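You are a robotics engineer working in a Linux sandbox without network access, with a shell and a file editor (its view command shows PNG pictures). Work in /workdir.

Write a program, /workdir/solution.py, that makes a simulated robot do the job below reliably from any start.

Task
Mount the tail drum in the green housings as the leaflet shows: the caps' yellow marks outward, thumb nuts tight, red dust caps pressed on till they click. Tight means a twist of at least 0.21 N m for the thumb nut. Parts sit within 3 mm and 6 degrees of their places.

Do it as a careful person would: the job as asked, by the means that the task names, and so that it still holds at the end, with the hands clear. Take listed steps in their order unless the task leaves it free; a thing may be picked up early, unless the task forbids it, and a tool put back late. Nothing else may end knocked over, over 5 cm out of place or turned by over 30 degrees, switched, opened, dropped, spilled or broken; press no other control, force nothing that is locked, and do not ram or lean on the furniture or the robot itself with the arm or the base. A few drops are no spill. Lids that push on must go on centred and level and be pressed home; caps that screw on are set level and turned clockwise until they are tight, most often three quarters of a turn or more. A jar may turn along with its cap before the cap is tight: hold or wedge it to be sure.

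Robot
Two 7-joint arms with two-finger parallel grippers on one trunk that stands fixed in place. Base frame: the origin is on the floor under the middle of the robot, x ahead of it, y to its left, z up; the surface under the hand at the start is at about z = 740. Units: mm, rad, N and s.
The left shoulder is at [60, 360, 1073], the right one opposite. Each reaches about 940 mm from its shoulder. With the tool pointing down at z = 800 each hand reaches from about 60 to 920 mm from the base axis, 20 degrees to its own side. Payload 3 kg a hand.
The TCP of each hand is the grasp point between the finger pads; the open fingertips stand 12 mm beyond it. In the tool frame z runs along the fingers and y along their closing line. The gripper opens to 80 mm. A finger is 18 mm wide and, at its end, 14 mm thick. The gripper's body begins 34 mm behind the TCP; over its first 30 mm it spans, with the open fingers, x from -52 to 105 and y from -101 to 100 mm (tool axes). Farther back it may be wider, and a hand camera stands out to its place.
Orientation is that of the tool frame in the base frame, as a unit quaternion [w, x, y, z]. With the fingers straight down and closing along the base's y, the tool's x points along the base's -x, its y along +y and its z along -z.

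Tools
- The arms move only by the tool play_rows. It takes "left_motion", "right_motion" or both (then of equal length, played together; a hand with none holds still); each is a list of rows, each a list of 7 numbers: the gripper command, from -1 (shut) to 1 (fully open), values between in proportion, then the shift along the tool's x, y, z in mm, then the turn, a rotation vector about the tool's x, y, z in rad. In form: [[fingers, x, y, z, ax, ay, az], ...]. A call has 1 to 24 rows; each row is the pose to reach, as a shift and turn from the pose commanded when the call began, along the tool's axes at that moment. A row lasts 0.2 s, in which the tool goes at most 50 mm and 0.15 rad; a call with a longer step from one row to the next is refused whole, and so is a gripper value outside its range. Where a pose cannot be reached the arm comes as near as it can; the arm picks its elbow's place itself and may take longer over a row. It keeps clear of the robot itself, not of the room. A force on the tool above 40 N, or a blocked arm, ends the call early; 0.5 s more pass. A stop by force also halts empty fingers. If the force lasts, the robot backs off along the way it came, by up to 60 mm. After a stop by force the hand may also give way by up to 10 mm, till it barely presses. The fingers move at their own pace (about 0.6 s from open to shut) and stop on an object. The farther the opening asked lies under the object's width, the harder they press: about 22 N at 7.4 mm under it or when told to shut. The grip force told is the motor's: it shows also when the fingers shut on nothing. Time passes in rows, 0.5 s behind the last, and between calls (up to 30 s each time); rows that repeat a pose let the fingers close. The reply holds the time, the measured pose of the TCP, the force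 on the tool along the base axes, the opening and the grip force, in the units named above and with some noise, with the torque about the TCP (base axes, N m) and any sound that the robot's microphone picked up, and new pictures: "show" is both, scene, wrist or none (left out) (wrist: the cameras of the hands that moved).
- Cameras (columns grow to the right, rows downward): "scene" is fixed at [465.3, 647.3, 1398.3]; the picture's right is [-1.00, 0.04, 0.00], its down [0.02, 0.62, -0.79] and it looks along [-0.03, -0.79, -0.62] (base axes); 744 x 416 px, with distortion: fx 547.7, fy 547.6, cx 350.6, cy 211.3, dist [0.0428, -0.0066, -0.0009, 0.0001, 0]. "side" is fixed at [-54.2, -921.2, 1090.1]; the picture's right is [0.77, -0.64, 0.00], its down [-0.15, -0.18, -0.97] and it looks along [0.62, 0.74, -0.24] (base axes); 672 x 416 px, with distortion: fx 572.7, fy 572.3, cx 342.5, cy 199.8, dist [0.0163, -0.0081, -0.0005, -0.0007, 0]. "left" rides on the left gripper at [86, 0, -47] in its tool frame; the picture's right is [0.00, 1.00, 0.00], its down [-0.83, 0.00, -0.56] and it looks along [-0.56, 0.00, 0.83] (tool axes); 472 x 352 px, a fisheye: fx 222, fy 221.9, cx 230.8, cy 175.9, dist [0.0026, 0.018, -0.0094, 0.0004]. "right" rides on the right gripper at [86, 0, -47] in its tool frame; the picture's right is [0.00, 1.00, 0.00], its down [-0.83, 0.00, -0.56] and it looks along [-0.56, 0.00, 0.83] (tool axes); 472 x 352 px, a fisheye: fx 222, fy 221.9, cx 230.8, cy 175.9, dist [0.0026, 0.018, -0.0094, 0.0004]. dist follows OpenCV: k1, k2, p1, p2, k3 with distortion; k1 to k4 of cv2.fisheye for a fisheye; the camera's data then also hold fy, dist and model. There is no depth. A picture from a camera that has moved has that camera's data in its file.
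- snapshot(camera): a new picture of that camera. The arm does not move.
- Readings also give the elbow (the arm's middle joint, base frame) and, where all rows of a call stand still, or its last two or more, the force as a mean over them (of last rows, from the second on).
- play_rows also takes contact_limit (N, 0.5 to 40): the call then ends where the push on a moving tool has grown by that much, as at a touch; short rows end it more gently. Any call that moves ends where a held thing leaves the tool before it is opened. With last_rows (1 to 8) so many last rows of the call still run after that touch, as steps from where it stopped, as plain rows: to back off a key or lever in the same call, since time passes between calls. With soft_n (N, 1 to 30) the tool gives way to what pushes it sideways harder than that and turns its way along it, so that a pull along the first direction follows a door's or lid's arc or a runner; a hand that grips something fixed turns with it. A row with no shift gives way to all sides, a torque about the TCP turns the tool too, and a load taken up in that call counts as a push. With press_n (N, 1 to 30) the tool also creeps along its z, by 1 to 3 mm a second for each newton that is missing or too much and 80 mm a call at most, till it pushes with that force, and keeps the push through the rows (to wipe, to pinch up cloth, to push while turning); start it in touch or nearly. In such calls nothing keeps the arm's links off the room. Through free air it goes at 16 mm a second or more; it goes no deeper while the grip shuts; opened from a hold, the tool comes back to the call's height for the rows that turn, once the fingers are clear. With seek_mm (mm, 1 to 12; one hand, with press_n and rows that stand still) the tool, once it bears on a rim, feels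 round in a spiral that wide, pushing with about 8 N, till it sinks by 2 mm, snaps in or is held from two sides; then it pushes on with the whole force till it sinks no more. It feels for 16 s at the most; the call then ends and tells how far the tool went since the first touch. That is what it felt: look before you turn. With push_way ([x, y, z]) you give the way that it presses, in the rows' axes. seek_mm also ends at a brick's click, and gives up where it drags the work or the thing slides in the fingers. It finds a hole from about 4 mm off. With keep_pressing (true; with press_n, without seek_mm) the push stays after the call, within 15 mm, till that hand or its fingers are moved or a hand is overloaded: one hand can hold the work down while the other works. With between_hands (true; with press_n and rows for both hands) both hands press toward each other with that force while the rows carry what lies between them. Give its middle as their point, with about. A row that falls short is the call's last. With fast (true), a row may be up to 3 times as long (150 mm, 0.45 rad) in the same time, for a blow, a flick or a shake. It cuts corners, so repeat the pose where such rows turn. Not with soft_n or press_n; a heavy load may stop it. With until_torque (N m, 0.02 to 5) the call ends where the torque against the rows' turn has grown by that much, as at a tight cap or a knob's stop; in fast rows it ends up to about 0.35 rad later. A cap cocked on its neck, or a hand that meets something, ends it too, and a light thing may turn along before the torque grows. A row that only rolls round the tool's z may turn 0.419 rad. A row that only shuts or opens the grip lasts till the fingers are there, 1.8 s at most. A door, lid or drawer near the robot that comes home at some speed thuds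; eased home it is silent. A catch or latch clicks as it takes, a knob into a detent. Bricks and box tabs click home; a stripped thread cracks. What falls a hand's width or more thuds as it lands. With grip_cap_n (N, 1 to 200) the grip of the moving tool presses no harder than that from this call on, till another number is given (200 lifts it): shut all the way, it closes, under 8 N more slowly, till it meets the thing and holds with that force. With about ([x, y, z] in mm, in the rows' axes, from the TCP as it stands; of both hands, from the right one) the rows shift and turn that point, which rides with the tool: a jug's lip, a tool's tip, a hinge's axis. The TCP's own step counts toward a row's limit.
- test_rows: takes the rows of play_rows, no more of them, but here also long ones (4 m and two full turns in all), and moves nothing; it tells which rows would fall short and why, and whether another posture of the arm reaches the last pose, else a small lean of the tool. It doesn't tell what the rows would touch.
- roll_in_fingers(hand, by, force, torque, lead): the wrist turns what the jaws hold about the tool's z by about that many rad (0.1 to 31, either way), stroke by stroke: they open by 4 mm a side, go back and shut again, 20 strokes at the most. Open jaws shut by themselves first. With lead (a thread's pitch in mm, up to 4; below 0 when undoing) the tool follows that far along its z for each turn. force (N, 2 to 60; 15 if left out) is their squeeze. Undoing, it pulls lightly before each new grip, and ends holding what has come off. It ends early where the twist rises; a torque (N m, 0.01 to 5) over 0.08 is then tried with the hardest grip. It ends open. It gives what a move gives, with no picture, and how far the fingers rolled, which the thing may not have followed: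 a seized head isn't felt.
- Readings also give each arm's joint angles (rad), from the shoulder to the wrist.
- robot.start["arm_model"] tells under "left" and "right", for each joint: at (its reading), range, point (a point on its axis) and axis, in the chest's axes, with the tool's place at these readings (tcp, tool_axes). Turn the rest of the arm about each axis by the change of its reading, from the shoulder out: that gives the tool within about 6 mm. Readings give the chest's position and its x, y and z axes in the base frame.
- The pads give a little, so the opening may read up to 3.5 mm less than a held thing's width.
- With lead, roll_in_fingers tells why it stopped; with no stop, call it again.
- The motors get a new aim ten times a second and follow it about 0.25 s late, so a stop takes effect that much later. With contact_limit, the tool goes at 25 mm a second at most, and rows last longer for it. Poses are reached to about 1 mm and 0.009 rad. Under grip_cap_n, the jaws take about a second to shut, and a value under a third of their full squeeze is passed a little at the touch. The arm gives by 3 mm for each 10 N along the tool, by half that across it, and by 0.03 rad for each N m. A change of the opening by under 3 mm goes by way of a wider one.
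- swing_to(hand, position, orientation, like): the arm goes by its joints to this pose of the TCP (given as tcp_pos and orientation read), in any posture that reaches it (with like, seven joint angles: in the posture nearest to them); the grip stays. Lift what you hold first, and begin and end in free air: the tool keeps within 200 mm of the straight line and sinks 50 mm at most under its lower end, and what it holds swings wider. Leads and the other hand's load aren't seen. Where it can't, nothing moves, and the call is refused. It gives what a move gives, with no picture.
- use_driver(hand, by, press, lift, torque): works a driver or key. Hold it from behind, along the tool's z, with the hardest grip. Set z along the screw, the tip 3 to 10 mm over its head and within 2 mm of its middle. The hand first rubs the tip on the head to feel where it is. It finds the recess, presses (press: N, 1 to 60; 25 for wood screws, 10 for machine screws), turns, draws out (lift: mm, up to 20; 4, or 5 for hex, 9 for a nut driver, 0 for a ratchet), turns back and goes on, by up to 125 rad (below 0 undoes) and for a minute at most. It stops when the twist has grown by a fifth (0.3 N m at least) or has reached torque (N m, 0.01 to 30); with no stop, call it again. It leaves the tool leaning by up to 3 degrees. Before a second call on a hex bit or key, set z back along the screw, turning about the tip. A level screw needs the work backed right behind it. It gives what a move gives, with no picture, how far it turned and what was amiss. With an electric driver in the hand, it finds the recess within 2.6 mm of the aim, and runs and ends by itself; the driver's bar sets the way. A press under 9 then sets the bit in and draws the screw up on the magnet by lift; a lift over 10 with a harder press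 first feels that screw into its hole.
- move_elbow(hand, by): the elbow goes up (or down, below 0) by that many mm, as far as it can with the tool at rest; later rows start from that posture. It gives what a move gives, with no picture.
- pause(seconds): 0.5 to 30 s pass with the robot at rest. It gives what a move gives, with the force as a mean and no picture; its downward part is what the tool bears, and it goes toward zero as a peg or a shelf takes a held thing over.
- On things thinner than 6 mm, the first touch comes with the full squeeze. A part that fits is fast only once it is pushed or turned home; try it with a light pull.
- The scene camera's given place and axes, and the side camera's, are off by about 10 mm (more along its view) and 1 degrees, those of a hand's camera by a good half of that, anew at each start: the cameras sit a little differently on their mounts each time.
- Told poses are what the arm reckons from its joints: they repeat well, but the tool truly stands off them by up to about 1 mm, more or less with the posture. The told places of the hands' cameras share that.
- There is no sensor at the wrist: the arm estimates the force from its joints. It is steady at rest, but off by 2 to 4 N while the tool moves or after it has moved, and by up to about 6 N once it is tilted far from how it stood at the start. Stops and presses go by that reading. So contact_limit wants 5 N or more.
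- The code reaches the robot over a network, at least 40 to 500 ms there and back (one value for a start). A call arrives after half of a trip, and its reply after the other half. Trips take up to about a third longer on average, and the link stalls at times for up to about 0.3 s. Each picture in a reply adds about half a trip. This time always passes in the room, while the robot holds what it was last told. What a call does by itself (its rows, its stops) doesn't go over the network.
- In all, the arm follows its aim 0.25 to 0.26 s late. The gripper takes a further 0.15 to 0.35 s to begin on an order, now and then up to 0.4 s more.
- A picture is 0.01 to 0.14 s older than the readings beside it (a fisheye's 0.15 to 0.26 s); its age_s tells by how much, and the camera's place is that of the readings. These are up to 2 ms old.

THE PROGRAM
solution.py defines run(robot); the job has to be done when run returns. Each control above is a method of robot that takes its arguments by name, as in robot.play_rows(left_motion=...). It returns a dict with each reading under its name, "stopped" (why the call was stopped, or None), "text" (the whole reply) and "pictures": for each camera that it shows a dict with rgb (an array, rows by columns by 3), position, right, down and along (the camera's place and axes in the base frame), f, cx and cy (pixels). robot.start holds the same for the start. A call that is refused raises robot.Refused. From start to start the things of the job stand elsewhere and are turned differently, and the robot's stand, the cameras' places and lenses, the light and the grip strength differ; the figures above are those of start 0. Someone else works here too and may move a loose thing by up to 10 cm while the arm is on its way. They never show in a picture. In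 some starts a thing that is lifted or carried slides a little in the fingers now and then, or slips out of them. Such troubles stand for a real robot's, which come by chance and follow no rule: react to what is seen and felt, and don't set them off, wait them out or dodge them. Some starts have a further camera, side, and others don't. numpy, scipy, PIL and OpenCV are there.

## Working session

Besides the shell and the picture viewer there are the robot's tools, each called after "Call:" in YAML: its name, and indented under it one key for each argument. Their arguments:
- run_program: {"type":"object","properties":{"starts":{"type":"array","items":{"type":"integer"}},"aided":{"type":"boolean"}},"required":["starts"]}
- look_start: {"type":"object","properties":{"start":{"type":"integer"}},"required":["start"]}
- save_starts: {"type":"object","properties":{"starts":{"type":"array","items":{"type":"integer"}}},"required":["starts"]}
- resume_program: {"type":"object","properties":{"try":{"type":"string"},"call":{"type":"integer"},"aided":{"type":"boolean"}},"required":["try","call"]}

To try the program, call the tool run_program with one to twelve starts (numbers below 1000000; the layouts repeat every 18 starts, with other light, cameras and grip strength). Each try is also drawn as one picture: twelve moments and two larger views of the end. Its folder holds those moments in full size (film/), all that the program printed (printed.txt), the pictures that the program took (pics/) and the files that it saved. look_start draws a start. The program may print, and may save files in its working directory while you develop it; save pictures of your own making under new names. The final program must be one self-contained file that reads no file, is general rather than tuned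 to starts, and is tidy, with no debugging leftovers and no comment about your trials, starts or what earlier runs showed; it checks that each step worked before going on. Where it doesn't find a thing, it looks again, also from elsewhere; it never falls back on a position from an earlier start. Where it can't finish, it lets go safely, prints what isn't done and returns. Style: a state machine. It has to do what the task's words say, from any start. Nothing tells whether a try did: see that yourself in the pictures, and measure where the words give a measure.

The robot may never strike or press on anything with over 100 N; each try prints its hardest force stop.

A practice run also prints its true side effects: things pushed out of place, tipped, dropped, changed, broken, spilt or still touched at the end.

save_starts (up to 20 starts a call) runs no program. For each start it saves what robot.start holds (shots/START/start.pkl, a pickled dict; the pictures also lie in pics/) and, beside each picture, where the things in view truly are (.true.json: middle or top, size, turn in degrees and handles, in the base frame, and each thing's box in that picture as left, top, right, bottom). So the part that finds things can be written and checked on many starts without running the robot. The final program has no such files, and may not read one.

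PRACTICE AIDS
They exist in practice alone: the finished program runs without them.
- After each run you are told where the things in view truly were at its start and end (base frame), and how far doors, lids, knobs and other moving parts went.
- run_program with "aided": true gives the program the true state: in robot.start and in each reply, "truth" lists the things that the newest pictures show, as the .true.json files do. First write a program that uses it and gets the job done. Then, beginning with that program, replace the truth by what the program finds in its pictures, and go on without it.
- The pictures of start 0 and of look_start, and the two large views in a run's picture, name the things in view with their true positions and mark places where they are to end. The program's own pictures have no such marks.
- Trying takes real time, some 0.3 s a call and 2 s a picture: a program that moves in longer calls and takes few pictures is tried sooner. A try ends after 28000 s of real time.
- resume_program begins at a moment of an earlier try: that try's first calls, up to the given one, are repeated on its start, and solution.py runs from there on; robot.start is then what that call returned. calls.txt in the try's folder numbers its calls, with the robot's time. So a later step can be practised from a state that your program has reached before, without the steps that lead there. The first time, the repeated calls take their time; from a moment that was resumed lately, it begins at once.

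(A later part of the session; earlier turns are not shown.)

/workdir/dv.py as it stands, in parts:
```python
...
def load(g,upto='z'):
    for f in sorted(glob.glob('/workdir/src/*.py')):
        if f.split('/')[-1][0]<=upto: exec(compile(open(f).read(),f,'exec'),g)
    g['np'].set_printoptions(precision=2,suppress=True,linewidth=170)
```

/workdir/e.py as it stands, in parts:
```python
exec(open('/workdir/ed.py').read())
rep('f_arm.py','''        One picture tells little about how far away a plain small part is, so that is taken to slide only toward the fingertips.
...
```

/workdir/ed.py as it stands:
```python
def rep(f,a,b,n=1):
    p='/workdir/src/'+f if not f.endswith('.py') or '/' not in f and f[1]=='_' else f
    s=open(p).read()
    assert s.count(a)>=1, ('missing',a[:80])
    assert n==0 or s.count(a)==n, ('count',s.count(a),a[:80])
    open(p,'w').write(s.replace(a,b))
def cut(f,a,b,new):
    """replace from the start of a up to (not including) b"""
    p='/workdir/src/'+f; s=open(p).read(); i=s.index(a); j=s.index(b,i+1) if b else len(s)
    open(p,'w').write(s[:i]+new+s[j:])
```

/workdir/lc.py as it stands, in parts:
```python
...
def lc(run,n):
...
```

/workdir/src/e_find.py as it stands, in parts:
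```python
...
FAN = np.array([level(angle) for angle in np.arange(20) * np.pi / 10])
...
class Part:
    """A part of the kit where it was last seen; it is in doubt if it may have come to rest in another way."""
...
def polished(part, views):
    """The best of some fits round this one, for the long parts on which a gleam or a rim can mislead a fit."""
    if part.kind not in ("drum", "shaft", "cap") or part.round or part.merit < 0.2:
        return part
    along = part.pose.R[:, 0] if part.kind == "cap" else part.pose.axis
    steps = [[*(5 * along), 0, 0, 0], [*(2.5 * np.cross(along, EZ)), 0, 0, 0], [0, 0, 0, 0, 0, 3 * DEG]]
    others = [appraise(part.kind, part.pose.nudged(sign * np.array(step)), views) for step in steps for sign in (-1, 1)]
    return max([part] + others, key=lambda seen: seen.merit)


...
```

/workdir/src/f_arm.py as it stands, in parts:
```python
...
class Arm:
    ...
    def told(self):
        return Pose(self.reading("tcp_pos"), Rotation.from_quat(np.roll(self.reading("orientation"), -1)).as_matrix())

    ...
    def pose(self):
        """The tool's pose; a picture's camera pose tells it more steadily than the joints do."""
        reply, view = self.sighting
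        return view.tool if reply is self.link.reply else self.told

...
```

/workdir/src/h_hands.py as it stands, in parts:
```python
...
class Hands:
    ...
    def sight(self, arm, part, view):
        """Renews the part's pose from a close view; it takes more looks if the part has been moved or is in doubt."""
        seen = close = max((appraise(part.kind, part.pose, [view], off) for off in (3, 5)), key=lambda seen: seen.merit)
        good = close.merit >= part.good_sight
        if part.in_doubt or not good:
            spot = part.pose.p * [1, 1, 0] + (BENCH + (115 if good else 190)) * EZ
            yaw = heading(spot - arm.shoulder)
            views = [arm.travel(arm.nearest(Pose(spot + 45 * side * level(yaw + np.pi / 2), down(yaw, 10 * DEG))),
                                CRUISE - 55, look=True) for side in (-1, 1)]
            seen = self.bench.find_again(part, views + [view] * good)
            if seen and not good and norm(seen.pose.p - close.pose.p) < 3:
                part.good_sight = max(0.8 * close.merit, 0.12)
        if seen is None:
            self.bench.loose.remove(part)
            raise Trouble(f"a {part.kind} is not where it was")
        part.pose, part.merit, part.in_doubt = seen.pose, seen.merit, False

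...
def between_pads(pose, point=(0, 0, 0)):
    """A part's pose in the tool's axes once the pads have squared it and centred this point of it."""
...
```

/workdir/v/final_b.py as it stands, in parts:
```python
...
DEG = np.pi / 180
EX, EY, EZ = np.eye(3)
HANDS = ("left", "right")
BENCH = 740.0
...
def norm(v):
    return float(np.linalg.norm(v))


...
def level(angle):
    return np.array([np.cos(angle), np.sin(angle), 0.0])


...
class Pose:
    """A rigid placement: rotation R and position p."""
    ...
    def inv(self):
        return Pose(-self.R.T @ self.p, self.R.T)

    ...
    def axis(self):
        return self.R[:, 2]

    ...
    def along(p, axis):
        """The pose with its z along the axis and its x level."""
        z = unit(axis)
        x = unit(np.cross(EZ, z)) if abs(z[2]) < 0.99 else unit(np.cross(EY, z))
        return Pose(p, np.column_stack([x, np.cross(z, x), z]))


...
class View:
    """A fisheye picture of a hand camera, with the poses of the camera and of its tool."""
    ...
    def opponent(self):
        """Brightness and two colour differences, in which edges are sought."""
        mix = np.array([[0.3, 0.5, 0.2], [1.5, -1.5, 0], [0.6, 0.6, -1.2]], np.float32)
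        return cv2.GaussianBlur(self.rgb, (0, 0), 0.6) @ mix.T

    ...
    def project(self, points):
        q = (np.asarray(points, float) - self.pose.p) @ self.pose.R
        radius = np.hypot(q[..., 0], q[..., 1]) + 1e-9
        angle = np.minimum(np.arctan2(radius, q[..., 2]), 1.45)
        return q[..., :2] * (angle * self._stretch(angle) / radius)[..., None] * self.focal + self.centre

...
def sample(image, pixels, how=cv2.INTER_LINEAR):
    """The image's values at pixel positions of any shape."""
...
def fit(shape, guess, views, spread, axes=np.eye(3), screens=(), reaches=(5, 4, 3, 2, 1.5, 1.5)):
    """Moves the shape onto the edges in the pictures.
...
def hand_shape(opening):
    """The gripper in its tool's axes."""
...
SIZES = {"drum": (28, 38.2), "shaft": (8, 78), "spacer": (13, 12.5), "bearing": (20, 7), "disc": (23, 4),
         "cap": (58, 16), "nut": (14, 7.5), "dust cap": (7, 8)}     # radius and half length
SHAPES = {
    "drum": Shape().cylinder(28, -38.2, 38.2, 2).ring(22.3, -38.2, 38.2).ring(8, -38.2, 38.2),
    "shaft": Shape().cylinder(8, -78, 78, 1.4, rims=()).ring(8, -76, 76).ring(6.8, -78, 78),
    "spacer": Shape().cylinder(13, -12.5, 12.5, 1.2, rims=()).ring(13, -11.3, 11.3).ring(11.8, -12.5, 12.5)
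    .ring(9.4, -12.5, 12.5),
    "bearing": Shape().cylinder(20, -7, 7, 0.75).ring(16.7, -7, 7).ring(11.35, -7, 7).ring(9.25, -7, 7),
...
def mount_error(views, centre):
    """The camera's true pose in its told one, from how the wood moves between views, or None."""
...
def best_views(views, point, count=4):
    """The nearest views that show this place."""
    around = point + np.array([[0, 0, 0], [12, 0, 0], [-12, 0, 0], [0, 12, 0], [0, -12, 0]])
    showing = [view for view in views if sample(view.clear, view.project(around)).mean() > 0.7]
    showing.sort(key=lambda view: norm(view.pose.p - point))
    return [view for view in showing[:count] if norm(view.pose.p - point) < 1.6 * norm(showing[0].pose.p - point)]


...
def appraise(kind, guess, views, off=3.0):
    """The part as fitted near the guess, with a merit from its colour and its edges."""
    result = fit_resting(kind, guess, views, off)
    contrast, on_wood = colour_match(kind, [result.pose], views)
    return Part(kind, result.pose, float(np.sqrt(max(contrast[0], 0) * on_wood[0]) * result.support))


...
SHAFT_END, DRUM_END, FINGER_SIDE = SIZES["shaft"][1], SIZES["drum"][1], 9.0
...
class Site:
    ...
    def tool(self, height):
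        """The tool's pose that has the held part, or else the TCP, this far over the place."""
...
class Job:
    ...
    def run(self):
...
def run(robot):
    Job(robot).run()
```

```bash
cd /workdir && cat src/b_shapes.py | sed -n 1,183p; cat lc.py; cat t7.py | head -50
```

```text
# ---------------------------------------------------------------- shapes

class Shape:
    """A thing's sharp edges and the boxes and upright cylinders that fill it, in its own axes."""

    def __init__(self):
        self.points, self.tangents = np.zeros((0, 3)), np.zeros((0, 3))
        self.barrels, self.solids = [], []

    def _add(self, points, tangents):
        self.points = np.vstack([self.points, points])
        self.tangents = np.vstack([self.tangents, np.broadcast_to(tangents, points.shape)])
        return self

    def line(self, *corners):
        for a, b in zip(np.array(corners[:-1], float), np.array(corners[1:], float)):
            count = max(1, round(norm(b - a) / 2))
            self._add(a + np.outer((np.arange(count) + 0.5) / count, b - a), unit(b - a))
        return self

    def arc(self, centre, radius, u=EX, v=EY, start=0.0, end=2 * np.pi):
        count = max(6, round((end - start) * np.sqrt(radius) * 2.2))
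        angle = start + (end - start) * (np.arange(count)[:, None] + 0.5) / count
        return self._add(np.array(centre) + radius * (np.cos(angle) * u + np.sin(angle) * v),
                         np.cos(angle) * v - np.sin(angle) * u)

    def box(self, low, high):
        low, high = np.array(low, float), np.array(high, float)
        self.solids.append((False, (low + high) / 2, np.abs(high - low) / 2))
        return self

    def cylinder(self, radius, low, high, chamfer=0.0, at=(0, 0), rims=(0, 1)):
        self.barrels.append((np.array([*at, 0.0]), radius, low + chamfer + 0.5, high - chamfer - 0.5))
        self.solids.append((True, np.array([*at, (low + high) / 2]),
                            np.array([radius - chamfer / 2] * 2 + [(high - low - chamfer) / 2])))
        for rim in rims:
            self.arc([*at, (low + chamfer / 2, high - chamfer / 2)[rim]], radius - chamfer / 2)
        return self

    def ring(self, radius, *heights):
        for height in heights:
            self.arc([0, 0, height], radius)
        return self

    def blocks(self, eye, points, shrink=0.35):
        """Which points are hidden from the eye by this shape."""
        hidden = np.zeros(len(points), bool)
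        way = points - eye
        way = np.where(np.abs(way) < 1e-9, 1e-9, way)
        for is_round, centre, half in self.solids:
            origin, half = eye - centre, half - shrink
            near, far = (-half * np.sign(way) - origin) / way, (half * np.sign(way) - origin) / way
            if is_round:
                a, b = (way[:, :2] ** 2).sum(1), way[:, :2] @ origin[:2]
                square = b * b - a * (origin[:2] @ origin[:2] - half[0] ** 2)
                root = np.sqrt(np.maximum(square, 0))
                near[:, 0], far[:, 0] = (-b - root) / a, (-b + root) / a
            hidden |= np.maximum(near.max(1), 0) < np.minimum(far.min(1), 1)
        return hidden

    def edges(self, eye):
        """Points and tangents of the edges and outlines that the shape shows to the eye."""
        points, tangents = [self.points], [self.tangents]
        for at, radius, low, high in self.barrels:
            distance = norm((eye - at)[:2])
            if distance > radius * 1.05:
                heights = np.linspace(low, high, max(3, round((high - low) / 1.5)))
                for side in (-1, 1):
                    foot = at + radius * level(heading(eye - at) + side * np.arccos(radius / distance))
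                    points.append(foot + np.outer(heights, EZ))
                    tangents.append(np.tile(EZ, (len(heights), 1)))
        points, tangents = np.vstack(points), np.vstack(tangents)
        shown = ~self.blocks(eye, points)
        return points[shown], tangents[shown]

    @cached_property
    def cloud(self):
        """Points that fill the shape, about 4 mm apart."""
        clouds = []
        for is_round, centre, half in self.solids:
            steps = [np.linspace(-h, h, int(h / 2) + 2) for h in half]
            grid = np.stack(np.meshgrid(*steps), -1).reshape(-1, 3)
            if is_round:
                grid[:, :2] *= (half[0] / np.maximum(np.hypot(grid[:, 0], grid[:, 1]), half[0]))[:, None]
            clouds.append(grid + centre)
        return np.vstack(clouds)

    @cached_property
    def bounds(self):
        return self.cloud.min(0), self.cloud.max(0)

    @cached_property
    def core(self):
        """Some sixty points spread through the shape, a little inside its skin."""
        cloud = self.cloud
        picked, distance = [], np.linalg.norm(cloud - cloud.mean(0), axis=1)
        for _ in range(60):
            picked.append(cloud[distance.argmax()])
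            distance = np.minimum(distance, np.linalg.norm(cloud - picked[-1], axis=1))
        return picked - 1.2 * unit(picked - cloud.mean(0))

    def gap(self, points):
        """Each point's distance from the shape, below zero inside it."""
        gaps = []
        for is_round, centre, half in self.solids:
            over = np.abs(points - centre) - half
            if is_round:
                over = np.stack([np.linalg.norm((points - centre)[..., :2], axis=-1) - half[0], over[..., 2]], -1)
            gaps.append(np.linalg.norm(np.maximum(over, 0), axis=-1) + np.minimum(over.max(-1), 0))
        return np.min(gaps, 0)


def shown_edges(shape, pose, view, screens=()):
    """The shape's edges in the base frame that are in the picture and behind no screen."""
    points, tangents = shape.edges(pose.inv(view.pose.p))
    points, tangents = pose(points), tangents @ pose.R.T
    shown = view.shows(points)
    for other, place in screens:
        shown &= ~other.blocks(place.inv(view.pose.p), place.inv(points), shrink=-0.8)
    return points[shown], tangents[shown]


def seek_edges(view, points, tangents, reach):
    """For each point: the image normal, the offset along it of the best edge nearby, its strength."""
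    pixels = view.project(points)
    along = unit(view.project(points + 0.2 * tangents) - pixels)
    normal = along[:, ::-1] * [-1, 1]
    offsets = np.arange(-reach - 1, reach + 1.01, 0.5)
    spots = pixels[:, None] + offsets[:, None] * normal[:, None]
    profile = sum(sample(view.opponent, spots + k * along[:, None]) for k in (-1, 0, 1)) / 3
    slope = np.linalg.norm(profile[:, 2:] - profile[:, :-2], axis=-1)
    inner = slope[:, 1:-1]
    strength = inner / (profile[:, 2:-2, 0] + 60)
    peak = (inner >= slope[:, :-2]) & (inner > slope[:, 2:])
    merit = peak * np.tanh(strength / 0.12) * np.exp(-0.5 * (offsets[2:-2] / (0.6 * reach)) ** 2)
    rows, best = np.arange(len(points)), merit.argmax(1)
    before, top, after = (slope[rows, best + k] for k in range(3))
    fine = 0.25 * (after - before) / np.maximum(2 * top - before - after, 1e-3)
    return normal, offsets[2:-2][best] + np.clip(fine, -0.3, 0.3), strength[rows, best] * peak[rows, best]


@dataclass
class Fit:
    """A fitted pose; support is the share of the expected edges that lie where they should."""
    pose: Pose
    support: float
    count: int


def fit(shape, guess, views, spread, axes=np.eye(3), screens=(), reaches=(5, 4, 3, 2, 1.5, 1.5)):
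    """Moves the shape onto the edges in the pictures.

    spread holds how far the guess may be off along (mm) and about (degrees) the given axes.
    """
    frame = np.kron(np.eye(2), axes)
    prior = frame @ np.diag(1 / (np.array(spread, float) * np.repeat([1, DEG], 3)) ** 2) @ frame.T
    pose, support, count = guess, 0.0, 0
    for reach in reaches:
        slopes, offsets, trusts = [], [], []
        for view in views:
            points, tangents = shown_edges(shape, pose, view, screens)
            if len(points) < 8:
                continue
            normal, offset, strength = seek_edges(view, points, tangents, reach)
            pixels = view.project(points)
            pull = np.stack([((view.project(points + 0.1 * e) - pixels) * normal).sum(1) for e in np.eye(3)], 1) * 10
            slopes.append(np.hstack([pull, np.cross(points - pose.p, pull)]))
            offsets.append(offset)
            trusts.append(np.tanh(strength / 0.06) ** 2)
        if not slopes:
            return Fit(guess, 0.0, 0)
        slope, offset, trust = np.vstack(slopes), np.concatenate(offsets), np.concatenate(trusts)
        count = len(offset)
        moved = np.concatenate([pose.p - guess.p, rotvec_of(pose.R @ guess.R.T)])
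        step = np.zeros(6)
        for _ in range(4):
            weight = trust / (1 + ((offset - slope @ step) / (0.35 * reach)) ** 2) ** 2 * 4 / max(1, count / 60)
            step = np.linalg.solve(slope.T * weight @ slope + prior, slope.T * weight @ offset - prior @ moved)
        support = float(np.mean(trust * np.exp(-0.5 * ((offset - slope @ step) / 0.8) ** 2)))
        pose = pose.nudged(step)
    return Fit(pose, support, count)
# load a checkpoint offline: J=lc('024_start3',14)
from dv import *; load(globals()); exec(open('/workdir/dv2.py').read())
import sys as _s
_src=open('/workdir/hook.py').read()
exec(_src[_src.index('def named'):_src.index('_run=globals')])
class _R:
    start=pickle.load(open('/workdir/shots/0/start.pkl','rb')); Refused=Exception
LOG={'robot':_R()}
def lc(run,n):
    import types
    m=types.ModuleType('x')
    d=named(); d['reply',]=LOG['robot'].start
    class U(pickle.Unpickler):
        def persistent_load(s,k): return d[k]
        def find_class(s,mod,name): return globals()[name] if name in globals() and mod not in('numpy','builtins') and not mod.startswith('numpy') else super().find_class(mod,name)
    return U(open(f'/workdir/runs/{run}/ck_{n}.pkl','rb')).load()
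from dv import *; load(globals())
O=pickle.load(open('v/t6_0.pkl','rb'))+pickle.load(open('v/t6_1.pkl','rb'))
print(len(O))
for w in (0,0.5,0.8):
    print('w',w)
    for kind,n in COUNTS.items():
        rows=[]
        for d,F in O:
            m=lambda c:np.sqrt(max(c[0]-(1-w)*c[1]-w*c[2],0)*ramp(c[3],0,.3))*c[4]
            t=sorted([m(c) for k,p,c,ok in F if k==kind and ok],reverse=True)+[0]*4
            f=max([(m(c),p) for k,p,c,ok in F if k==kind and not ok]+[(0,np.zeros(3))],key=lambda x:x[0])
            rows.append((t[n-1]-f[0],t[n-1],f[0],d[-2:],f[1].round().astype(int).tolist()))
        rows.sort()
        print('  %-8s'%kind,'min true %.2f med %.2f max false %.2f |'%(min(r[1] for r in rows),np.median([r[1] for r in rows]),max(r[2] for r in rows)),' '.join('%s:%.2f/%.2f%s'%(r[3],r[1],r[2],r[4] if w==0 else '') for r in rows[:4]))
```

```bash
cd /workdir && cat src/d_calib.py | sed -n 1,88p; sed -n 1,251p src/g_bench.py | grep -n "def take_stock" -A48; cat dv.py dv2.py | head -70; nproc
```

```text
# ---------------------------------------------------------------- how a camera really sits

GRAIN_CELL = 0.7


def wood_grain(view, grid):
    """The bench's fine pattern as seen from above, and where the view shows bare wood."""
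    pixels = view.project(grid)
    rgb = sample(view.rgb, pixels, cv2.INTER_CUBIC).clip(0) + 1
    grey, soft = rgb.sum(2), cv2.GaussianBlur(rgb, (0, 0), 2)
    fine = cv2.GaussianBlur(grey, (0, 0), 1.0) / cv2.GaussianBlur(grey, (0, 0), 4) - 1
    red, yellow = soft[..., 0] / soft[..., 1], soft[..., 1] / soft[..., 2]
    bare = (red > 1.05) & (red < 1.8) & (yellow > 1.2) & (yellow < 2.6) & (np.abs(fine) < 0.08)
    bare &= view.inside(pixels) & (np.linalg.norm(grid - view.pose.p, axis=-1) < 280)
    bare = cv2.erode(bare.astype(np.uint8), np.ones((7, 7)))
    return fine * bare, bare


def match_peak(scores):
    """The place of a clear peak in a map of scores, from the map's middle, or None."""
    _, top, _, (x, y) = cv2.minMaxLoc(scores)
    if top < 0.55 or min(x, y) == 0 or max(x, y) == len(scores) - 1:
        return None
    s = scores[y - 1:y + 2, x - 1:x + 2]
    mixed = (s[0, 0] + s[2, 2] - s[0, 2] - s[2, 0]) / 4
    curvature = [[s[1, 0] + s[1, 2] - 2 * top, mixed], [mixed, s[0, 1] + s[2, 1] - 2 * top]]
    fine = np.linalg.lstsq(curvature, [(s[1, 0] - s[1, 2]) / 2, (s[0, 1] - s[2, 1]) / 2], rcond=None)[0]
    return None if np.abs(fine).max() > 1 else np.array([x, y]) - len(scores) // 2 + fine


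def grain_tracks(views, centre, reach):
    """Patches of wood that several views show: lists of (view number, ray)."""
    cells, half = 520, 16
    steps = (np.arange(cells) - cells / 2) * GRAIN_CELL
    grid = np.stack([*np.meshgrid(centre[0] + steps, centre[1] + steps), np.full((cells, cells), BENCH)], -1)
    grains, bares = zip(*[wood_grain(view, grid) for view in views])
    whole = [cv2.boxFilter(bare.astype(np.float32), -1, (2 * half + 1,) * 2) > 0.97 for bare in bares]
    wide, tracks = half + reach, []
    for y, x in itertools.product(range(wide + 1, cells - wide - 1, 22), repeat=2):
        seeing = sorted((k for k in range(len(views)) if whole[k][y, x]),
                        key=lambda k: norm(views[k].pose.p - grid[y, x]))
        spots = [(k, grid[y, x]) for k in seeing[:1]]
        for k in seeing[1:]:
            patch = grains[seeing[0]][y - half:y + half + 1, x - half:x + half + 1]
            around = grains[k][y - wide:y + wide + 1, x - wide:x + wide + 1]
            shift = match_peak(cv2.matchTemplate(around, patch, cv2.TM_CCOEFF_NORMED))
            if shift is not None:
                spots.append((k, grid[y, x] + GRAIN_CELL * np.append(shift, 0)))
        if len(spots) > 1:
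            tracks.append([(k, views[k].rays(views[k].project(spot))) for k, spot in spots])
    return tracks


def mount_error(views, centre):
    """The camera's true pose in its told one, from how the wood moves between views, or None."""
    scale, guess = np.repeat([1, 0.01], 3), np.zeros(6)
    for reach, jitter in ((30, False), (8, False), (4, True)):
        tracks = grain_tracks(views, centre, reach)
        if len(tracks) < 25:
            return None
        track = np.array([n for n, spots in enumerate(tracks) for _ in spots])
        source = np.array([k for spots in tracks for k, _ in spots])
        rays = np.array([ray for spots in tracks for _, ray in spots])

        def misfit(x):
            spots, nearness = np.zeros((len(rays), 2)), np.zeros((len(rays), 1))
            for k, view in enumerate(views):
                camera = view.told @ Pose().nudged(x[:6] * scale)
                if jitter:
                    camera = camera.nudged(x[6 * k + 6:6 * k + 12] * scale)
                hits = on_plane(camera, rays[source == k], BENCH)
                spots[source == k] = hits[:, :2]
                nearness[source == k] = 200 / np.linalg.norm(hits - camera.p, axis=1, keepdims=True)
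            means = np.stack([np.bincount(track, column) for column in spots.T], 1) / np.bincount(track)[:, None]
            return np.concatenate([((spots - means[track]) * nearness / (0.15 if jitter else 0.4)).ravel(),
                                   x[:6] / np.repeat([8, 1.5], 3),
                                   (x[6:].reshape(-1, 6) / np.repeat([0.3, 0.15], 3)).ravel()])

        start = np.concatenate([guess, np.zeros(6 * len(views) * jitter)])
        best = least_squares(misfit, start, loss="cauchy" if jitter else "soft_l1", f_scale=1.5, max_nfev=30)
        guess = best.x[:6]
        error = Pose().nudged(guess * scale)
        for view in views:
            view.pose = view.told @ error
    well_seen = np.sum(np.bincount(source) >= 10) >= 4
    return error if well_seen and np.median(np.abs(best.fun[:2 * len(rays)])) < 1.5 else None
134:    def take_stock(self, views, wanted):
135-        """Finds loose parts anew; wanted tells the kinds, and how many of each there should be.
136-
137-        An earlier sighting counts half, for a part that these views happen to miss.
138-        """
139-        self.views = (list(views) + self.views)[:8]
140-        others = [part for part in self.loose if part.kind not in wanted]
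141-        earlier = [Part(part.kind, part.pose, min(part.merit, 0.6) / 2) for part in self.loose if part.kind in wanted]
142-        found = distinct(others + earlier + [part for kind in wanted if wanted[kind] > 0 for part in
143-                                             self.candidates(kind, views, self.base.p[:2] - [20, 0], (335, 500))])
144-        found = [part for kind in wanted for part in [part for part in found if part.kind == kind][:wanted[kind]]]
145-        for part in found:
146-            self.note_tray(part)
147-        found = [self.settled(part, views) for part in found]
148-        for part in found:
149-            part.in_doubt = part.fallen or bool(self.loose) and all(norm(part.pose.p - old.pose.p) > 4 for old in self.loose)
150-        if not self.first_views and len(found) == sum(COUNTS.values()):
151-            self.first_views, self.first_parts = self.views, [part.pose for part in found]
152-        self.loose = others + found
153-        self.note_clutter()
154-
155-    def settled(self, part, views):
156-        """The part as it fits best on the bench or, if it is close to one, on a tray's floor."""
157-        foot, near = part.pose.p * [1, 1, 0] + BENCH * EZ, best_views(views, part.pose.p)
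158-        if not near or part.kind in ("drum", *TRAYS) or all(tray.gap(place.inv(foot)) > 15 for tray, place in self.trays):
159-            return part
160-        ray = near[0].pose.p - part.pose.p
161-        raised = appraise(part.kind, part.pose.shifted(TRAY_FLOOR * ray / ray[2]), near)
162-        return raised if raised.merit > part.merit else part
163-
164-    def remember(self, views):
165-        """Keeps the latest close views beside those of the survey."""
166-        self.views = self.views[:8] + (self.views[8:] + views)[-6:]
167-
168-    def find_again(self, part, views):
169-        """The part as found within a hand's breadth of where it was, or None."""
170-        self.remember(views)
171-        others = [other for other in self.loose if other is not part]
172-        found = [self.settled(seen, views) for seen in self.candidates(part.kind, views, part.pose.p[:2], (150, 150))
173-                 if all(norm(seen.pose.p - other.pose.p) > 10 for other in others)]
174-        best = max(found + [appraise(part.kind, part.pose, views)], key=lambda seen: seen.merit)
175-        return best if best.merit > 0.2 else None
176-
177-    def note_tray(self, part):
178-        if part.kind in TRAYS and part.pose.p[2] > BENCH + 25 and not part.upright:
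179-            leftward = heading(part.pose.axis * np.sign(part.pose.axis[1]))
180-            place = Pose([*part.pose.p[:2], BENCH], turn((leftward - np.pi / 2) * EZ))
181-            self.trays = [tray for tray in self.trays if norm(tray[1].p - place.p) > 30] + [(TRAYS[part.kind], place)]
182-
# dev helpers
import pickle,sys,time,glob
def load(g,upto='z'):
    for f in sorted(glob.glob('/workdir/src/*.py')):
        if f.split('/')[-1][0]<=upto: exec(compile(open(f).read(),f,'exec'),g)
    g['np'].set_printoptions(precision=2,suppress=True,linewidth=170)
from mont import mont
def R_of(q): return Rotation.from_quat([q[1],q[2],q[3],q[0]]).as_matrix()
def overlay(view,items,zoom=None,size=420,gam=0.8):
    """items: (shape,pose); zoom: (centre3d, half mm)"""
    im=(255*(view.rgb/255)**gam).astype(np.uint8)[:,:,::-1]
    if zoom is not None:
        c=view.project(zoom[0]); h=zoom[1]*222/norm(np.array(zoom[0])-view.pose.p); s=size/(2*h); o=c-h; W=H=size
    else: s=size/352; o=np.zeros(2); W,H=int(472*s),size
    im=cv2.warpAffine(im,np.array([[s,0,-o[0]*s],[0,s,-o[1]*s]]),(W,H),flags=cv2.INTER_CUBIC)
    for k,(sh,po) in enumerate(items):
        P,_=shown_edges(sh,po,view)
        for q in (view.project(P)-o)*s: cv2.circle(im,(int(q[0]*8),int(q[1]*8)),7,[(255,255,0),(255,0,255),(0,255,0),(0,0,255)][k%4],-1,cv2.LINE_AA,3)
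    return im
def views0():
    sys.path.insert(0,'/workdir')
    V,_=pickle.load(open('/workdir/v/views0.pkl','rb')); out=[]
    for v in V:
        w=View(v.pic); w.pose=Pose(v.p,v.R); out.append(w)
    return out
def shapefit(make,p0,guess,views,spread,axes=np.eye(3),step=0.2,rounds=4):
    """fit shape parameters together with the pose (dev)"""
    p=np.array(p0,float); pose=guess
    for r in range(rounds):
        pose=fit(make(*p),pose if r else guess,views,spread,axes).pose
        sh=make(*p); J=[];O=[];T=[]
        from scipy.spatial import cKDTree
        for v in views:
            P,Tn=shown_edges(sh,pose,v)
            if len(P)<8: continue
            n,o,s=seek_edges(v,P,Tn,2.5); px=v.project(P); cols=[]
            for k in range(len(p)):
                q=p.copy(); q[k]+=0.02; P2,_=shown_edges(make(*q),pose,v)
                d,i=cKDTree(P2).query(P); cols.append(np.where(d<0.1,((v.project(P2[i])-px)*n).sum(1)/0.02,0))
            pull=np.stack([((v.project(P+0.1*e)-px)*n).sum(1) for e in np.eye(3)],1)*10
            J.append(np.hstack([np.array(cols).T,pull@axes,np.cross(P-pose.p,pull)@axes*DEG])); O.append(o); T.append(np.tanh(s/.06)**2)
        J=np.vstack(J);O=np.concatenate(O);T=np.concatenate(T); x=np.zeros(J.shape[1])
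        pr=np.diag(np.concatenate([np.full(len(p),.3),10/np.array(spread,float)**2]))
        for _ in range(5):
            w=T/(1+((O-J@x)/.8)**2)**2; x=np.linalg.solve(J.T*w@J+pr,J.T*w@O)
        p+=x[:len(p)]
    f=fit(make(*p),pose,views,spread,axes)
    return p,f
def loadrun(d):
    d=d if '/' in d else glob.glob('/workdir/runs/'+d)[-1]
    L=pickle.load(open(d+'/log.pkl','rb')); V=[]
    for n,l in enumerate(L['views']):
        v=View.__new__(View); v.rgb=cv2.imdecode(l['jpg'],1).astype(np.float32); v.n=n; v.side=l['side']; v.call=l['call']; v.width=l['width']
        v.told,v.pose,v.tool=Pose(*l['told']),Pose(*l['pose']),Pose(*l['tool']); v.focal,v.centre,v.dist=l['focal'],l['centre'],l['dist']
        v.screens=[(hand_shape(l['width']),v.tool)]; V.append(v)
    return L,V
def shape_of(n): return BASE if n=='base' else SHAPES.get(n)
def show(d,idx,cols=3,size=460,zoom=None):
    L,V=loadrun(d); ims=[]
    for i in idx:
        i%=len(V)
        N=[n for n in L['notes'] if i in n[1] and shape_of(n[0])]
        last={}
        for n in N: last[n[0],tuple((n[3][0]/15).round())]=n
        items=[(shape_of(n[0]),Pose(*n[3])) for n in last.values()]
        im=overlay(V[i],items,(items[-1][1].p,zoom) if zoom and items else None,size)
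        cv2.putText(im,f'{i} {V[i].side[0]} c{V[i].call} '+' '.join('%s %.2f'%(n[0],n[4]) for n in last.values()),(3,14),0,0.45,(0,255,255),1); ims.append(im)
    mont(ims,'/workdir/v/a.png',cols)
KIND={'tail drum':'drum','drum shaft':'shaft','brass spacer':'spacer','ball bearing':'bearing','end disc':'disc','housing cap':'cap','thumb nut':'nut','dust cap':'dust cap'}
def truth_pose(t):
2
```

```bash
cd /workdir && cat > cl.py <<'EOF'
# offline access to the pictures of a clean run, with its own calibration
exec(open('/workdir/lc.py').read())
import json,os
_H,_J,_st=lc('061_start89',68)
MOUNT={a.side:a.mount for a in _H.arms}
def names(run,side): return sorted(os.path.basename(f)[:-5] for f in glob.glob(f'/workdir/runs/{run}/pics/*_{side}.json'))
def raw(run,name,width=80):
    d=json.load(open(f'/workdir/runs/{run}/pics/{name}.json')); d['rgb']=cv2.imread(f'/workdir/runs/{run}/pics/{name}.png')[:,:,::-1]
    v=View(d); v.name=name; v.tool=v.told@MOUNT[name.split('_')[1]].inv; v.screens=[(hand_shape(width),v.tool)]; return v
def calib(run):
    f=f'/workdir/v/cal_{run}.pkl'
    if not os.path.exists(f):
        out={}
        for side in HANDS:
            vs=[raw(run,n) for n in names(run,side)[1:14]]
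            own=[v for v in vs if abs(v.tool.p[2]-BENCH-135)<4][:8]
            e=mount_error(own,np.mean([v.tool.p for v in own],0)) or Pose()
            out[side]=(e.p,e.R)
        pickle.dump(out,open(f,'wb'))
    return {s:Pose(*e) for s,e in pickle.load(open(f,'rb')).items()}
def pic(run,name,width=80):
    v=raw(run,name,width); v.pose=v.told@calib(run)[name.split('_')[1]]; return v
def truth(run,name):
    n=int(run.split('start')[1])%18
    T={}
    for f in glob.glob(f'/workdir/shots/{n}/pics/*.true.json'):
        d=json.load(open(f))
        for t in (d if isinstance(d,list) else d.get('things',d)): T[t['name'],tuple(t['middle'])]=t
    return [t for (k,_),t in T.items() if k==name]
if __name__=='__main__':
    runs=sorted(os.path.basename(d) for d in glob.glob('/workdir/runs/06[04]_start*'))
    for r in runs[int(sys.argv[1])::2]: print(r,{s:e.p for s,e in calib(r).items()},flush=True)
EOF
ls shots | tr '\n' ' '; python -c "
import json,glob;f=glob.glob('shots/16/pics/*.true.json');print(f);print(str(json.load(open(f[0])))[:600])"; time (python cl.py 0 > v/c0.txt 2>&1 & python cl.py 1 > v/c1.txt 2>&1; wait); tail -3 v/c0.txt v/c1.txt
```

```text
0 1 10 11 12 13 14 15 16 17 2 3 4 5 6 7 8 9 ['shots/16/pics/000_side.true.json', 'shots/16/pics/000_scene.true.json', 'shots/16/pics/000_right.true.json', 'shots/16/pics/000_left.true.json']
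{'time_s': 0.0, 'things': [{'name': 'tail drum', 'centre': [380.0, 129.0, 786.0], 'size': [76.0, 56.0, 56.0], 'yaw': -91.0, 'tilt': 0, 'foot_top_z': [758.0, 814.0], 'box': [243, 197, 279, 238]}, {'name': 'drum shaft', 'centre': [377.0, -31.0, 768.0], 'size': [156.0, 16.0, 16.0], 'yaw': -91.0, 'tilt': 0, 'foot_top_z': [760.0, 776.0], 'box': [262, 238, 288, 283]}, {'name': 'brass spacer', 'centre': [343.0, 376.0, 753.0], 'size': [25.0, 26.0, 26.0], 'yaw': -45.0, 'tilt': 0, 'foot_top_z': [740.0, 766.0], 'box': [220, 194, 236, 206]}, {'name': 'ball bearing', 'centre': [522.0, 284.0, 760.0], 'size'
real	1m24.784s
user	2m39.105s
sys	0m6.152s
tail: option used in invalid context -- 3
```

```bash
cd /workdir && sed -i "s/T\[t\['name'\],tuple(t\['middle'\])\]=t/T[t['name'],tuple(t.get('centre',()))]=t/" cl.py && tail -n 2 v/c0.txt && cat > t12.py <<'EOF'
exec(open('/workdir/cl.py').read().split("if __name__")[0])
def shaft_truth(run):
    t=truth(run,'drum shaft')[0]; return Pose.along(t['centre'],level(t['yaw']*DEG))
def shaft_views(run):
    T=shaft_truth(run); out={}
    sv=[]
    for side in HANDS:
        vs=[pic(run,n) for n in names(run,side)[9:24]]
        sv+=[v for v in vs if abs(v.tool.p[2]-BENCH-260)<4][:4]
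    out['survey']=best_views(sv,T.p)
    vs=[raw(run,n) for n in names(run,'right')[10:70]]
    for k,v in enumerate(vs):
        if norm(v.tool.p-T.p)<40 and v.tool.p[2]<T.p[2]+15:
            out['first']=[pic(run,vs[k-1].name,25)]; out['second']=[pic(run,v.name,25)]
            out['look']=[pic(run,w.name,15.5) for w in vs[k+1:k+3]]; break
    return T,out
if __name__=='__main__':
  runs=sorted(os.path.basename(d) for d in glob.glob('/workdir/runs/06[04]_start*'))
  for r in runs[int(sys.argv[1])::2]:
    T,V=shaft_views(r); s=r+' '
    if 'second' in V: s+='grip off %.1f '%(T.inv(V['second'][0].tool.p)[2])
    print(s)
    for key in ('survey','first'):
        if key in V:
            P=[appraise('shaft',T@Pose(d*EZ),V[key]) for d in range(-35,36,7)]
            print('   ',key,' '.join('%3.0f:%2.0f'%(T.inv(p.pose.p)[2],100*p.merit) for p in P))
EOF
(python t12.py 0 > v/c0.txt 2>&1 & python t12.py 1 > v/c1.txt 2>&1; wait); cat v/c0.txt v/c1.txt
```

```text
064_start108 {'left': array([-0.8 ,  1.82,  8.86]), 'right': array([-3.22,  6.92,  2.57])}
064_start110 {'left': array([-2.7 , -8.35,  0.23]), 'right': array([0.88, 1.91, 1.59])}
060_start88 grip off -3.0 
    survey -37:26 -28:27 -21:30 -15:31  -1:43   0:44   6:35  15:31  22:30  26:29  35:26
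    first -36:34 -28:34 -21:36 -13:39  -8:40  -1:55   6:45  14:35  20:33  26:35  35:36
060_start90 grip off -2.6 
    survey -35:36 -30:36 -21:39 -13:42  -1:57  -1:57   5:48  13:42  22:40  27:38  35:35
    first -36:37 -29:37 -21:40 -14:43  -6:47  -1:62   6:49  14:38  19:36  27:41  34:40
060_start92 grip off 1.4 
    survey -35:30 -28:31 -21:33 -13:36  -6:39   1:50   2:49  13:38  21:36  26:36  36:32
    first -35:36 -28:38 -20:39 -13:43  -5:47   1:61   9:51  13:41  20:37  27:39  33:40
060_start94 grip off -0.8 
    survey -35:32 -28:33 -21:34 -13:38  -1:49  -0:49   6:40  13:36  21:34  27:32  34:31
    first -36:37 -28:36 -20:39 -14:42  -6:45  -0:60   6:48  12:38  20:34  28:39  34:40
060_start96 grip off -1.7 
    survey -35:35 -30:37 -22:38 -13:40  -2:57  -1:57   9:42  10:42  20:36  28:33  35:32
    first -35:35 -29:35 -19:38 -14:39  -7:45  -1:61   7:48  12:38  20:35  28:39  34:40
060_start98 grip off -3.8 
    survey -36:31 -29:32 -21:34 -13:38  -1:53  -0:53   5:44  12:39  22:37  27:35  34:34
    first -36:38 -29:39 -21:42 -14:45  -9:46  -2:60   8:49  14:39  21:38  25:38  34:37
064_start100 grip off -0.7 
    survey -38:26 -29:28 -21:27 -14:31   0:42   1:44   2:44  12:32  20:28  29:27  36:25
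    first -35:29 -29:29 -21:30 -14:34  -7:35  -0:47   9:39  13:31  20:27  26:23  34:22
064_start102 grip off 0.3 
    survey -34:34 -27:35 -21:36 -14:40  -1:51   0:52   1:51  13:40  20:38  27:37  34:35
    first -35:32 -27:31 -21:35 -13:38  -9:39   0:53   9:45  11:40  20:30  29:30  35:30
064_start104 grip off -1.8 
    survey -38:34 -29:36 -22:38 -14:40  -1:57  -0:58   8:45  14:41  20:38  27:36  38:34
    first -36:39 -28:40 -20:44 -14:46  -9:48  -0:64   6:52  11:42  21:39  25:45  34:43
064_start106 grip off 24.9 
    survey -36:29 -27:32 -22:33 -13:36   1:49   1:49   2:48  16:39  21:36  27:36  34:34
    first -35:36 -28:37 -22:38 -14:41  -4:49  -1:56   5:42  15:40  20:34  26:32  34:29
064_start108 grip off -3.5 
    survey -34:35 -29:35 -20:37 -14:40  -4:46   0:56   6:47  12:43  21:40  27:38  35:35
    first -36:39 -27:39 -19:41 -12:46  -4:56  -2:61   7:48  13:40  20:37  26:41  34:40
064_start110 grip off -3.9 
    survey -36:32 -28:33 -21:35 -15:39  -1:53  -1:53   5:43  13:38  22:36  25:35  34:32
    first -36:39 -28:38 -20:40 -13:46  -8:47   0:54   7:50  13:40  21:38  27:41  34:41
060_start89 grip off -0.8 
    survey -38:24 -27:26 -21:27 -14:29  -0:44   0:45   6:35  14:31  21:29  28:27  35:27
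    first -34:33 -28:34 -20:37 -13:39  -2:50  -0:54   8:46  13:35  19:33  27:30  36:34
060_start91 grip off -2.6 
    survey -36:28 -29:30 -21:31 -14:34  -1:49  -1:50   8:38  15:34  20:31  31:29  33:28
    first -36:33 -28:34 -19:38 -13:41  -8:43  -1:54   7:47  12:38  21:34  28:34  35:37
060_start93 grip off 1.1 
    survey -34:36 -28:37 -21:39 -14:44  -1:56   0:58   1:58  13:42  21:39  27:36  35:33
    first -36:39 -29:39 -21:40 -14:44  -5:49   0:64   8:54  12:45  20:40  26:37  34:41
060_start95 grip off 1.6 
    survey -35:31 -29:31 -21:36 -12:40  -8:42   1:55   2:55  14:39  20:37  28:34  34:33
    first -35:35 -29:37 -21:39 -13:44  -6:45   1:61   8:51  13:40  20:38  26:38  35:39
060_start97 grip off -3.6 
    survey -35:28 -28:26 -20:28 -14:30  -1:44   0:44   5:37  13:30  21:29  28:26  34:26
    first -35:35 -28:37 -21:38 -13:43  -5:46   0:48   7:50  13:38  21:35  28:33  34:36
060_start99 grip off -0.5 
    survey -35:30 -29:32 -22:33 -13:36   1:52   1:52   1:52  11:40  22:34  26:34  34:32
    first -36:31 -28:34 -21:34 -13:36  -8:39   0:51   9:43  12:43  20:31  26:29  35:27
064_start101 grip off -3.3 
    survey -35:32 -27:35 -21:35 -13:42  -2:54  -1:55   7:43  13:42  21:39  28:37  35:35
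    first -36:31 -28:32 -20:35 -14:37  -6:42  -1:50   9:41  11:39  21:30  27:26  36:25
064_start103 grip off 1.9 
    survey -36:28 -28:30 -22:32 -14:35  -5:39   2:55   2:55  14:39  21:36  29:35  36:32
    first -34:32 -28:33 -20:37 -12:41  -7:40   1:57   9:47  13:38  20:35  27:33  37:37
064_start105 grip off -1.4 
    survey -35:32 -28:33 -21:35 -13:38  -0:51   0:52   1:52  15:35  22:33  27:33  36:29
    first -36:38 -28:39 -21:39 -15:42  -6:46  -1:60   7:51  13:39  20:37  27:36  34:39
064_start107 grip off 2.0 
    survey -36:33 -29:34 -22:36 -14:38  -3:42   2:55   3:55  11:43  22:37  29:35  35:33
    first -36:31 -28:34 -21:37 -12:42  -9:41   1:56   3:51  12:46  20:35  27:32  36:29
064_start109 grip off -1.2 
    survey -35:32 -29:34 -20:35 -14:38  -1:54  -1:55   8:43  11:42  20:35  31:33  34:32
    first -35:30 -29:31 -19:34 -12:36  -7:38  -1:52   8:44  12:34  23:32  28:32  34:30
064_start111 grip off -2.4 
    survey -34:33 -28:34 -20:36 -14:41  -2:53  -1:55   5:45  13:40  21:38  27:34  35:31
    first -35:39 -27:39 -21:42 -13:47  -7:49  -1:64   7:53  13:41  21:38  28:39  34:42
```

```bash
cd /workdir && cp -r src src_bak12 && python - <<'EOF'
exec(open('/workdir/ed.py').read())
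rep('src/e_find.py','''    steps = [[*(5 * along), 0, 0, 0], [*(2.5 * np.cross(along, EZ)), 0, 0, 0], [0, 0, 0, 0, 0, 3 * DEG]]
''','''    steps = [[*(slide * along), 0, 0, 0] for slide in np.arange(5, 0.6 * max(SIZES[part.kind]), 7)]
    steps += [[*(2.5 * np.cross(along, EZ)), 0, 0, 0], [0, 0, 0, 0, 0, 3 * DEG]]
''')
rep('src/h_hands.py','''        seen = close = max((appraise(part.kind, part.pose, [view], off) for off in (3, 5)), key=lambda seen: seen.merit)
''','''        close = max((appraise(part.kind, part.pose, [view], off) for off in (3, 5)), key=lambda seen: seen.merit)
        seen = close = polished(close, [view])
''')
EOF
cat > t13.py <<'EOF'
exec(open('/workdir/t12.py').read().split("if __name__=='__main__':\n  runs")[0])
runs=sorted(os.path.basename(d) for d in glob.glob('/workdir/runs/06[04]_start*'))
for r in runs[int(sys.argv[1])::2]:
    T,V=shaft_views(r); s=r[4:]+' '
    if 'second' not in V: print(s,'-'); continue
    # the hold in the look-out and ready views
    k=names(r,'right').index(V['second'][0].name); held=Part('shaft',between_pads(V['second'][0].tool.inv@appraise('shaft',T,V['first']+V['second']).pose))
    for n in names(r,'right')[k+1:k+4]:
        v=pic(r,n,15.5)
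        f=fit(held.shape,v.tool@held.pose,[v],[.4,.6,.4,.1,.5,.1],v.tool.R,(),(3,2,1.5,1.5)); s+=' %.2f'%f.support
    # bore brightness in the holder's views
    out=[]
    for n in names(r,'left')[14:60]:
        v=raw(r,n,55)
        if abs(v.tool.p[2]-BENCH-245)<3 and abs(v.tool.axis[1]+1)<0.01 and abs(v.tool.p[1])<5:
            v=pic(r,n,55)
            if not out: d=max((fit(SHAPES['drum'],v.tool@Pose.along([x,0,z],-EX),[v],[3,1,3,.1,1,.1],v.tool.R) for x in(-6,-3,0,3,6) for z in (0,4)),key=lambda f:f.support); h=v.tool.inv@d.pose
            face=v.tool@h@Pose(-DRUM_END*EZ)
            b,m=(np.median(sample(v.opponent[...,0],v.project(face(q*FAN)))) for q in (4,18)); out.append(b/m)
    print(s,'| bore',' '.join('%.2f'%o for o in out[:12]),flush=True)
EOF
(python t13.py 0 > v/c0.txt 2>&1 & python t13.py 1 > v/c1.txt 2>&1; wait); cat v/c0.txt v/c1.txt; for s in 100 104 105 107; do echo $s; cat runs/064_start$s/printed.txt; done
```

```text
start88  0.65 0.66 0.59 | bore 0.02 0.02 0.76 0.75 0.74 0.77 1.04 0.78 0.79 0.80 0.79 0.80
start90  0.60 0.65 0.51 | bore 0.03 0.02 0.71 0.74 0.71 0.78 0.96 0.90 0.84 0.85 0.87 0.85
start92  0.68 0.79 0.66 | bore 0.03 0.03 0.80 0.78 0.79 0.82 1.03 0.84 0.81 0.81 0.81 0.80
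start94  0.59 0.64 0.61 | bore 0.03 0.02 0.77 0.78 0.77 0.80 0.92 0.83 0.83 0.83 0.82 0.82
start96  0.55 0.74 0.64 | bore 0.02 0.03 0.73 0.73 0.70 0.75 1.03 0.82 0.80 0.78 0.82 0.81
start98  0.54 0.62 0.49 | bore 0.03 0.02 0.76 0.72 0.75 0.75 1.15 0.85 0.80 0.80 0.83 0.82
start100  0.56 0.64 0.55 | bore 0.02 0.03 0.74 0.74 0.74 0.77 1.05 0.86 0.82 0.81 0.84 0.81
start102  0.76 0.74 0.72 | bore 0.02 0.02 0.71 0.70 0.72 0.74 1.03 0.87 0.84 0.82 0.85 0.85
start104  0.65 0.70 0.70 | bore 0.02 0.02 0.72 0.74 0.73 0.74 1.05 0.79 0.79 0.80 0.80 0.80
start106  0.61 0.71 0.13 | bore 0.02 0.02 0.02 0.02 0.02 0.02 0.02 0.03 0.02 1.10 0.03 0.02
start108  0.60 0.50 0.54 | bore 0.02 0.02 0.73 0.73 0.73 0.74 1.01 0.84 0.83 0.84 0.83 0.84
start110  0.52 0.62 0.50 | bore 0.02 0.02 0.77 0.77 0.76 0.81 1.02 0.84 0.82 0.82 0.82 0.82
start89  0.61 0.69 0.60 | bore 0.03 0.03 0.74 0.75 0.76 0.76 1.01 0.68 0.74 0.75 1.00 0.67
start91  0.56 0.52 0.47 | bore 0.02 0.02 0.77 0.77 0.74 0.77 0.93 0.84 0.83 0.82 0.81 0.82
start93  0.72 0.78 0.66 | bore 0.02 0.03 0.75 0.74 0.75 0.78 1.07 0.85 0.79 0.79 0.83 0.79
start95  0.66 0.68 0.65 | bore 0.02 0.03 0.75 0.73 0.75 0.76 1.07 0.83 0.80 0.79 0.83 0.80
start97  0.45 0.54 0.42 | bore 0.02 0.02 0.78 0.78 0.77 0.81 0.98 0.86 0.84 0.83 0.83 0.84
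start99  0.44 0.58 0.42 | bore 0.02 0.02 0.80 0.77 0.79 0.80 1.01 0.88 0.85 0.83 0.82 0.84
start101  0.50 0.58 0.49 | bore 0.02 0.03 0.76 0.77 0.76 0.79 1.09 0.80 0.80 0.80 0.81 0.81
start103  0.64 0.72 0.62 | bore 0.03 0.02 0.75 0.74 0.75 0.79 1.13 0.84 0.83 0.80 0.81 0.82
start105  0.74 0.71 0.66 | bore 0.02 0.02 0.75 0.72 0.72 0.77 1.04 0.83 0.76 0.75 0.80 0.75
start107  0.75 0.72 0.65 | bore 0.02 0.02 0.77 0.78 0.77 0.80 1.08 0.83 0.86 0.83 0.84 0.87
start109  0.71 0.55 0.56 | bore 0.02 0.02 0.76 0.77 0.76 0.79 1.03 0.83 0.81 0.80 0.80 0.81
start111  0.60 0.70 0.62 | bore 0.02 0.02 0.75 0.76 0.75 0.79 1.00 0.86 0.83 0.81 0.81 0.84
100
While fitting the end discs: a move was stopped in row 1 (right hand): the force on the tool passed its limit at 40 N (the readings are from after the stop); the commanded pose is now the measured one.
The tail drum is mounted.
104
The tail drum is mounted.
105
The tail drum is mounted.
107
While looking whether a part sits on its seat: the right disc is not seen on its seat as the leaflet shows it.
While fitting the end discs: no disc is seen within reach.
The tail drum is mounted.
```

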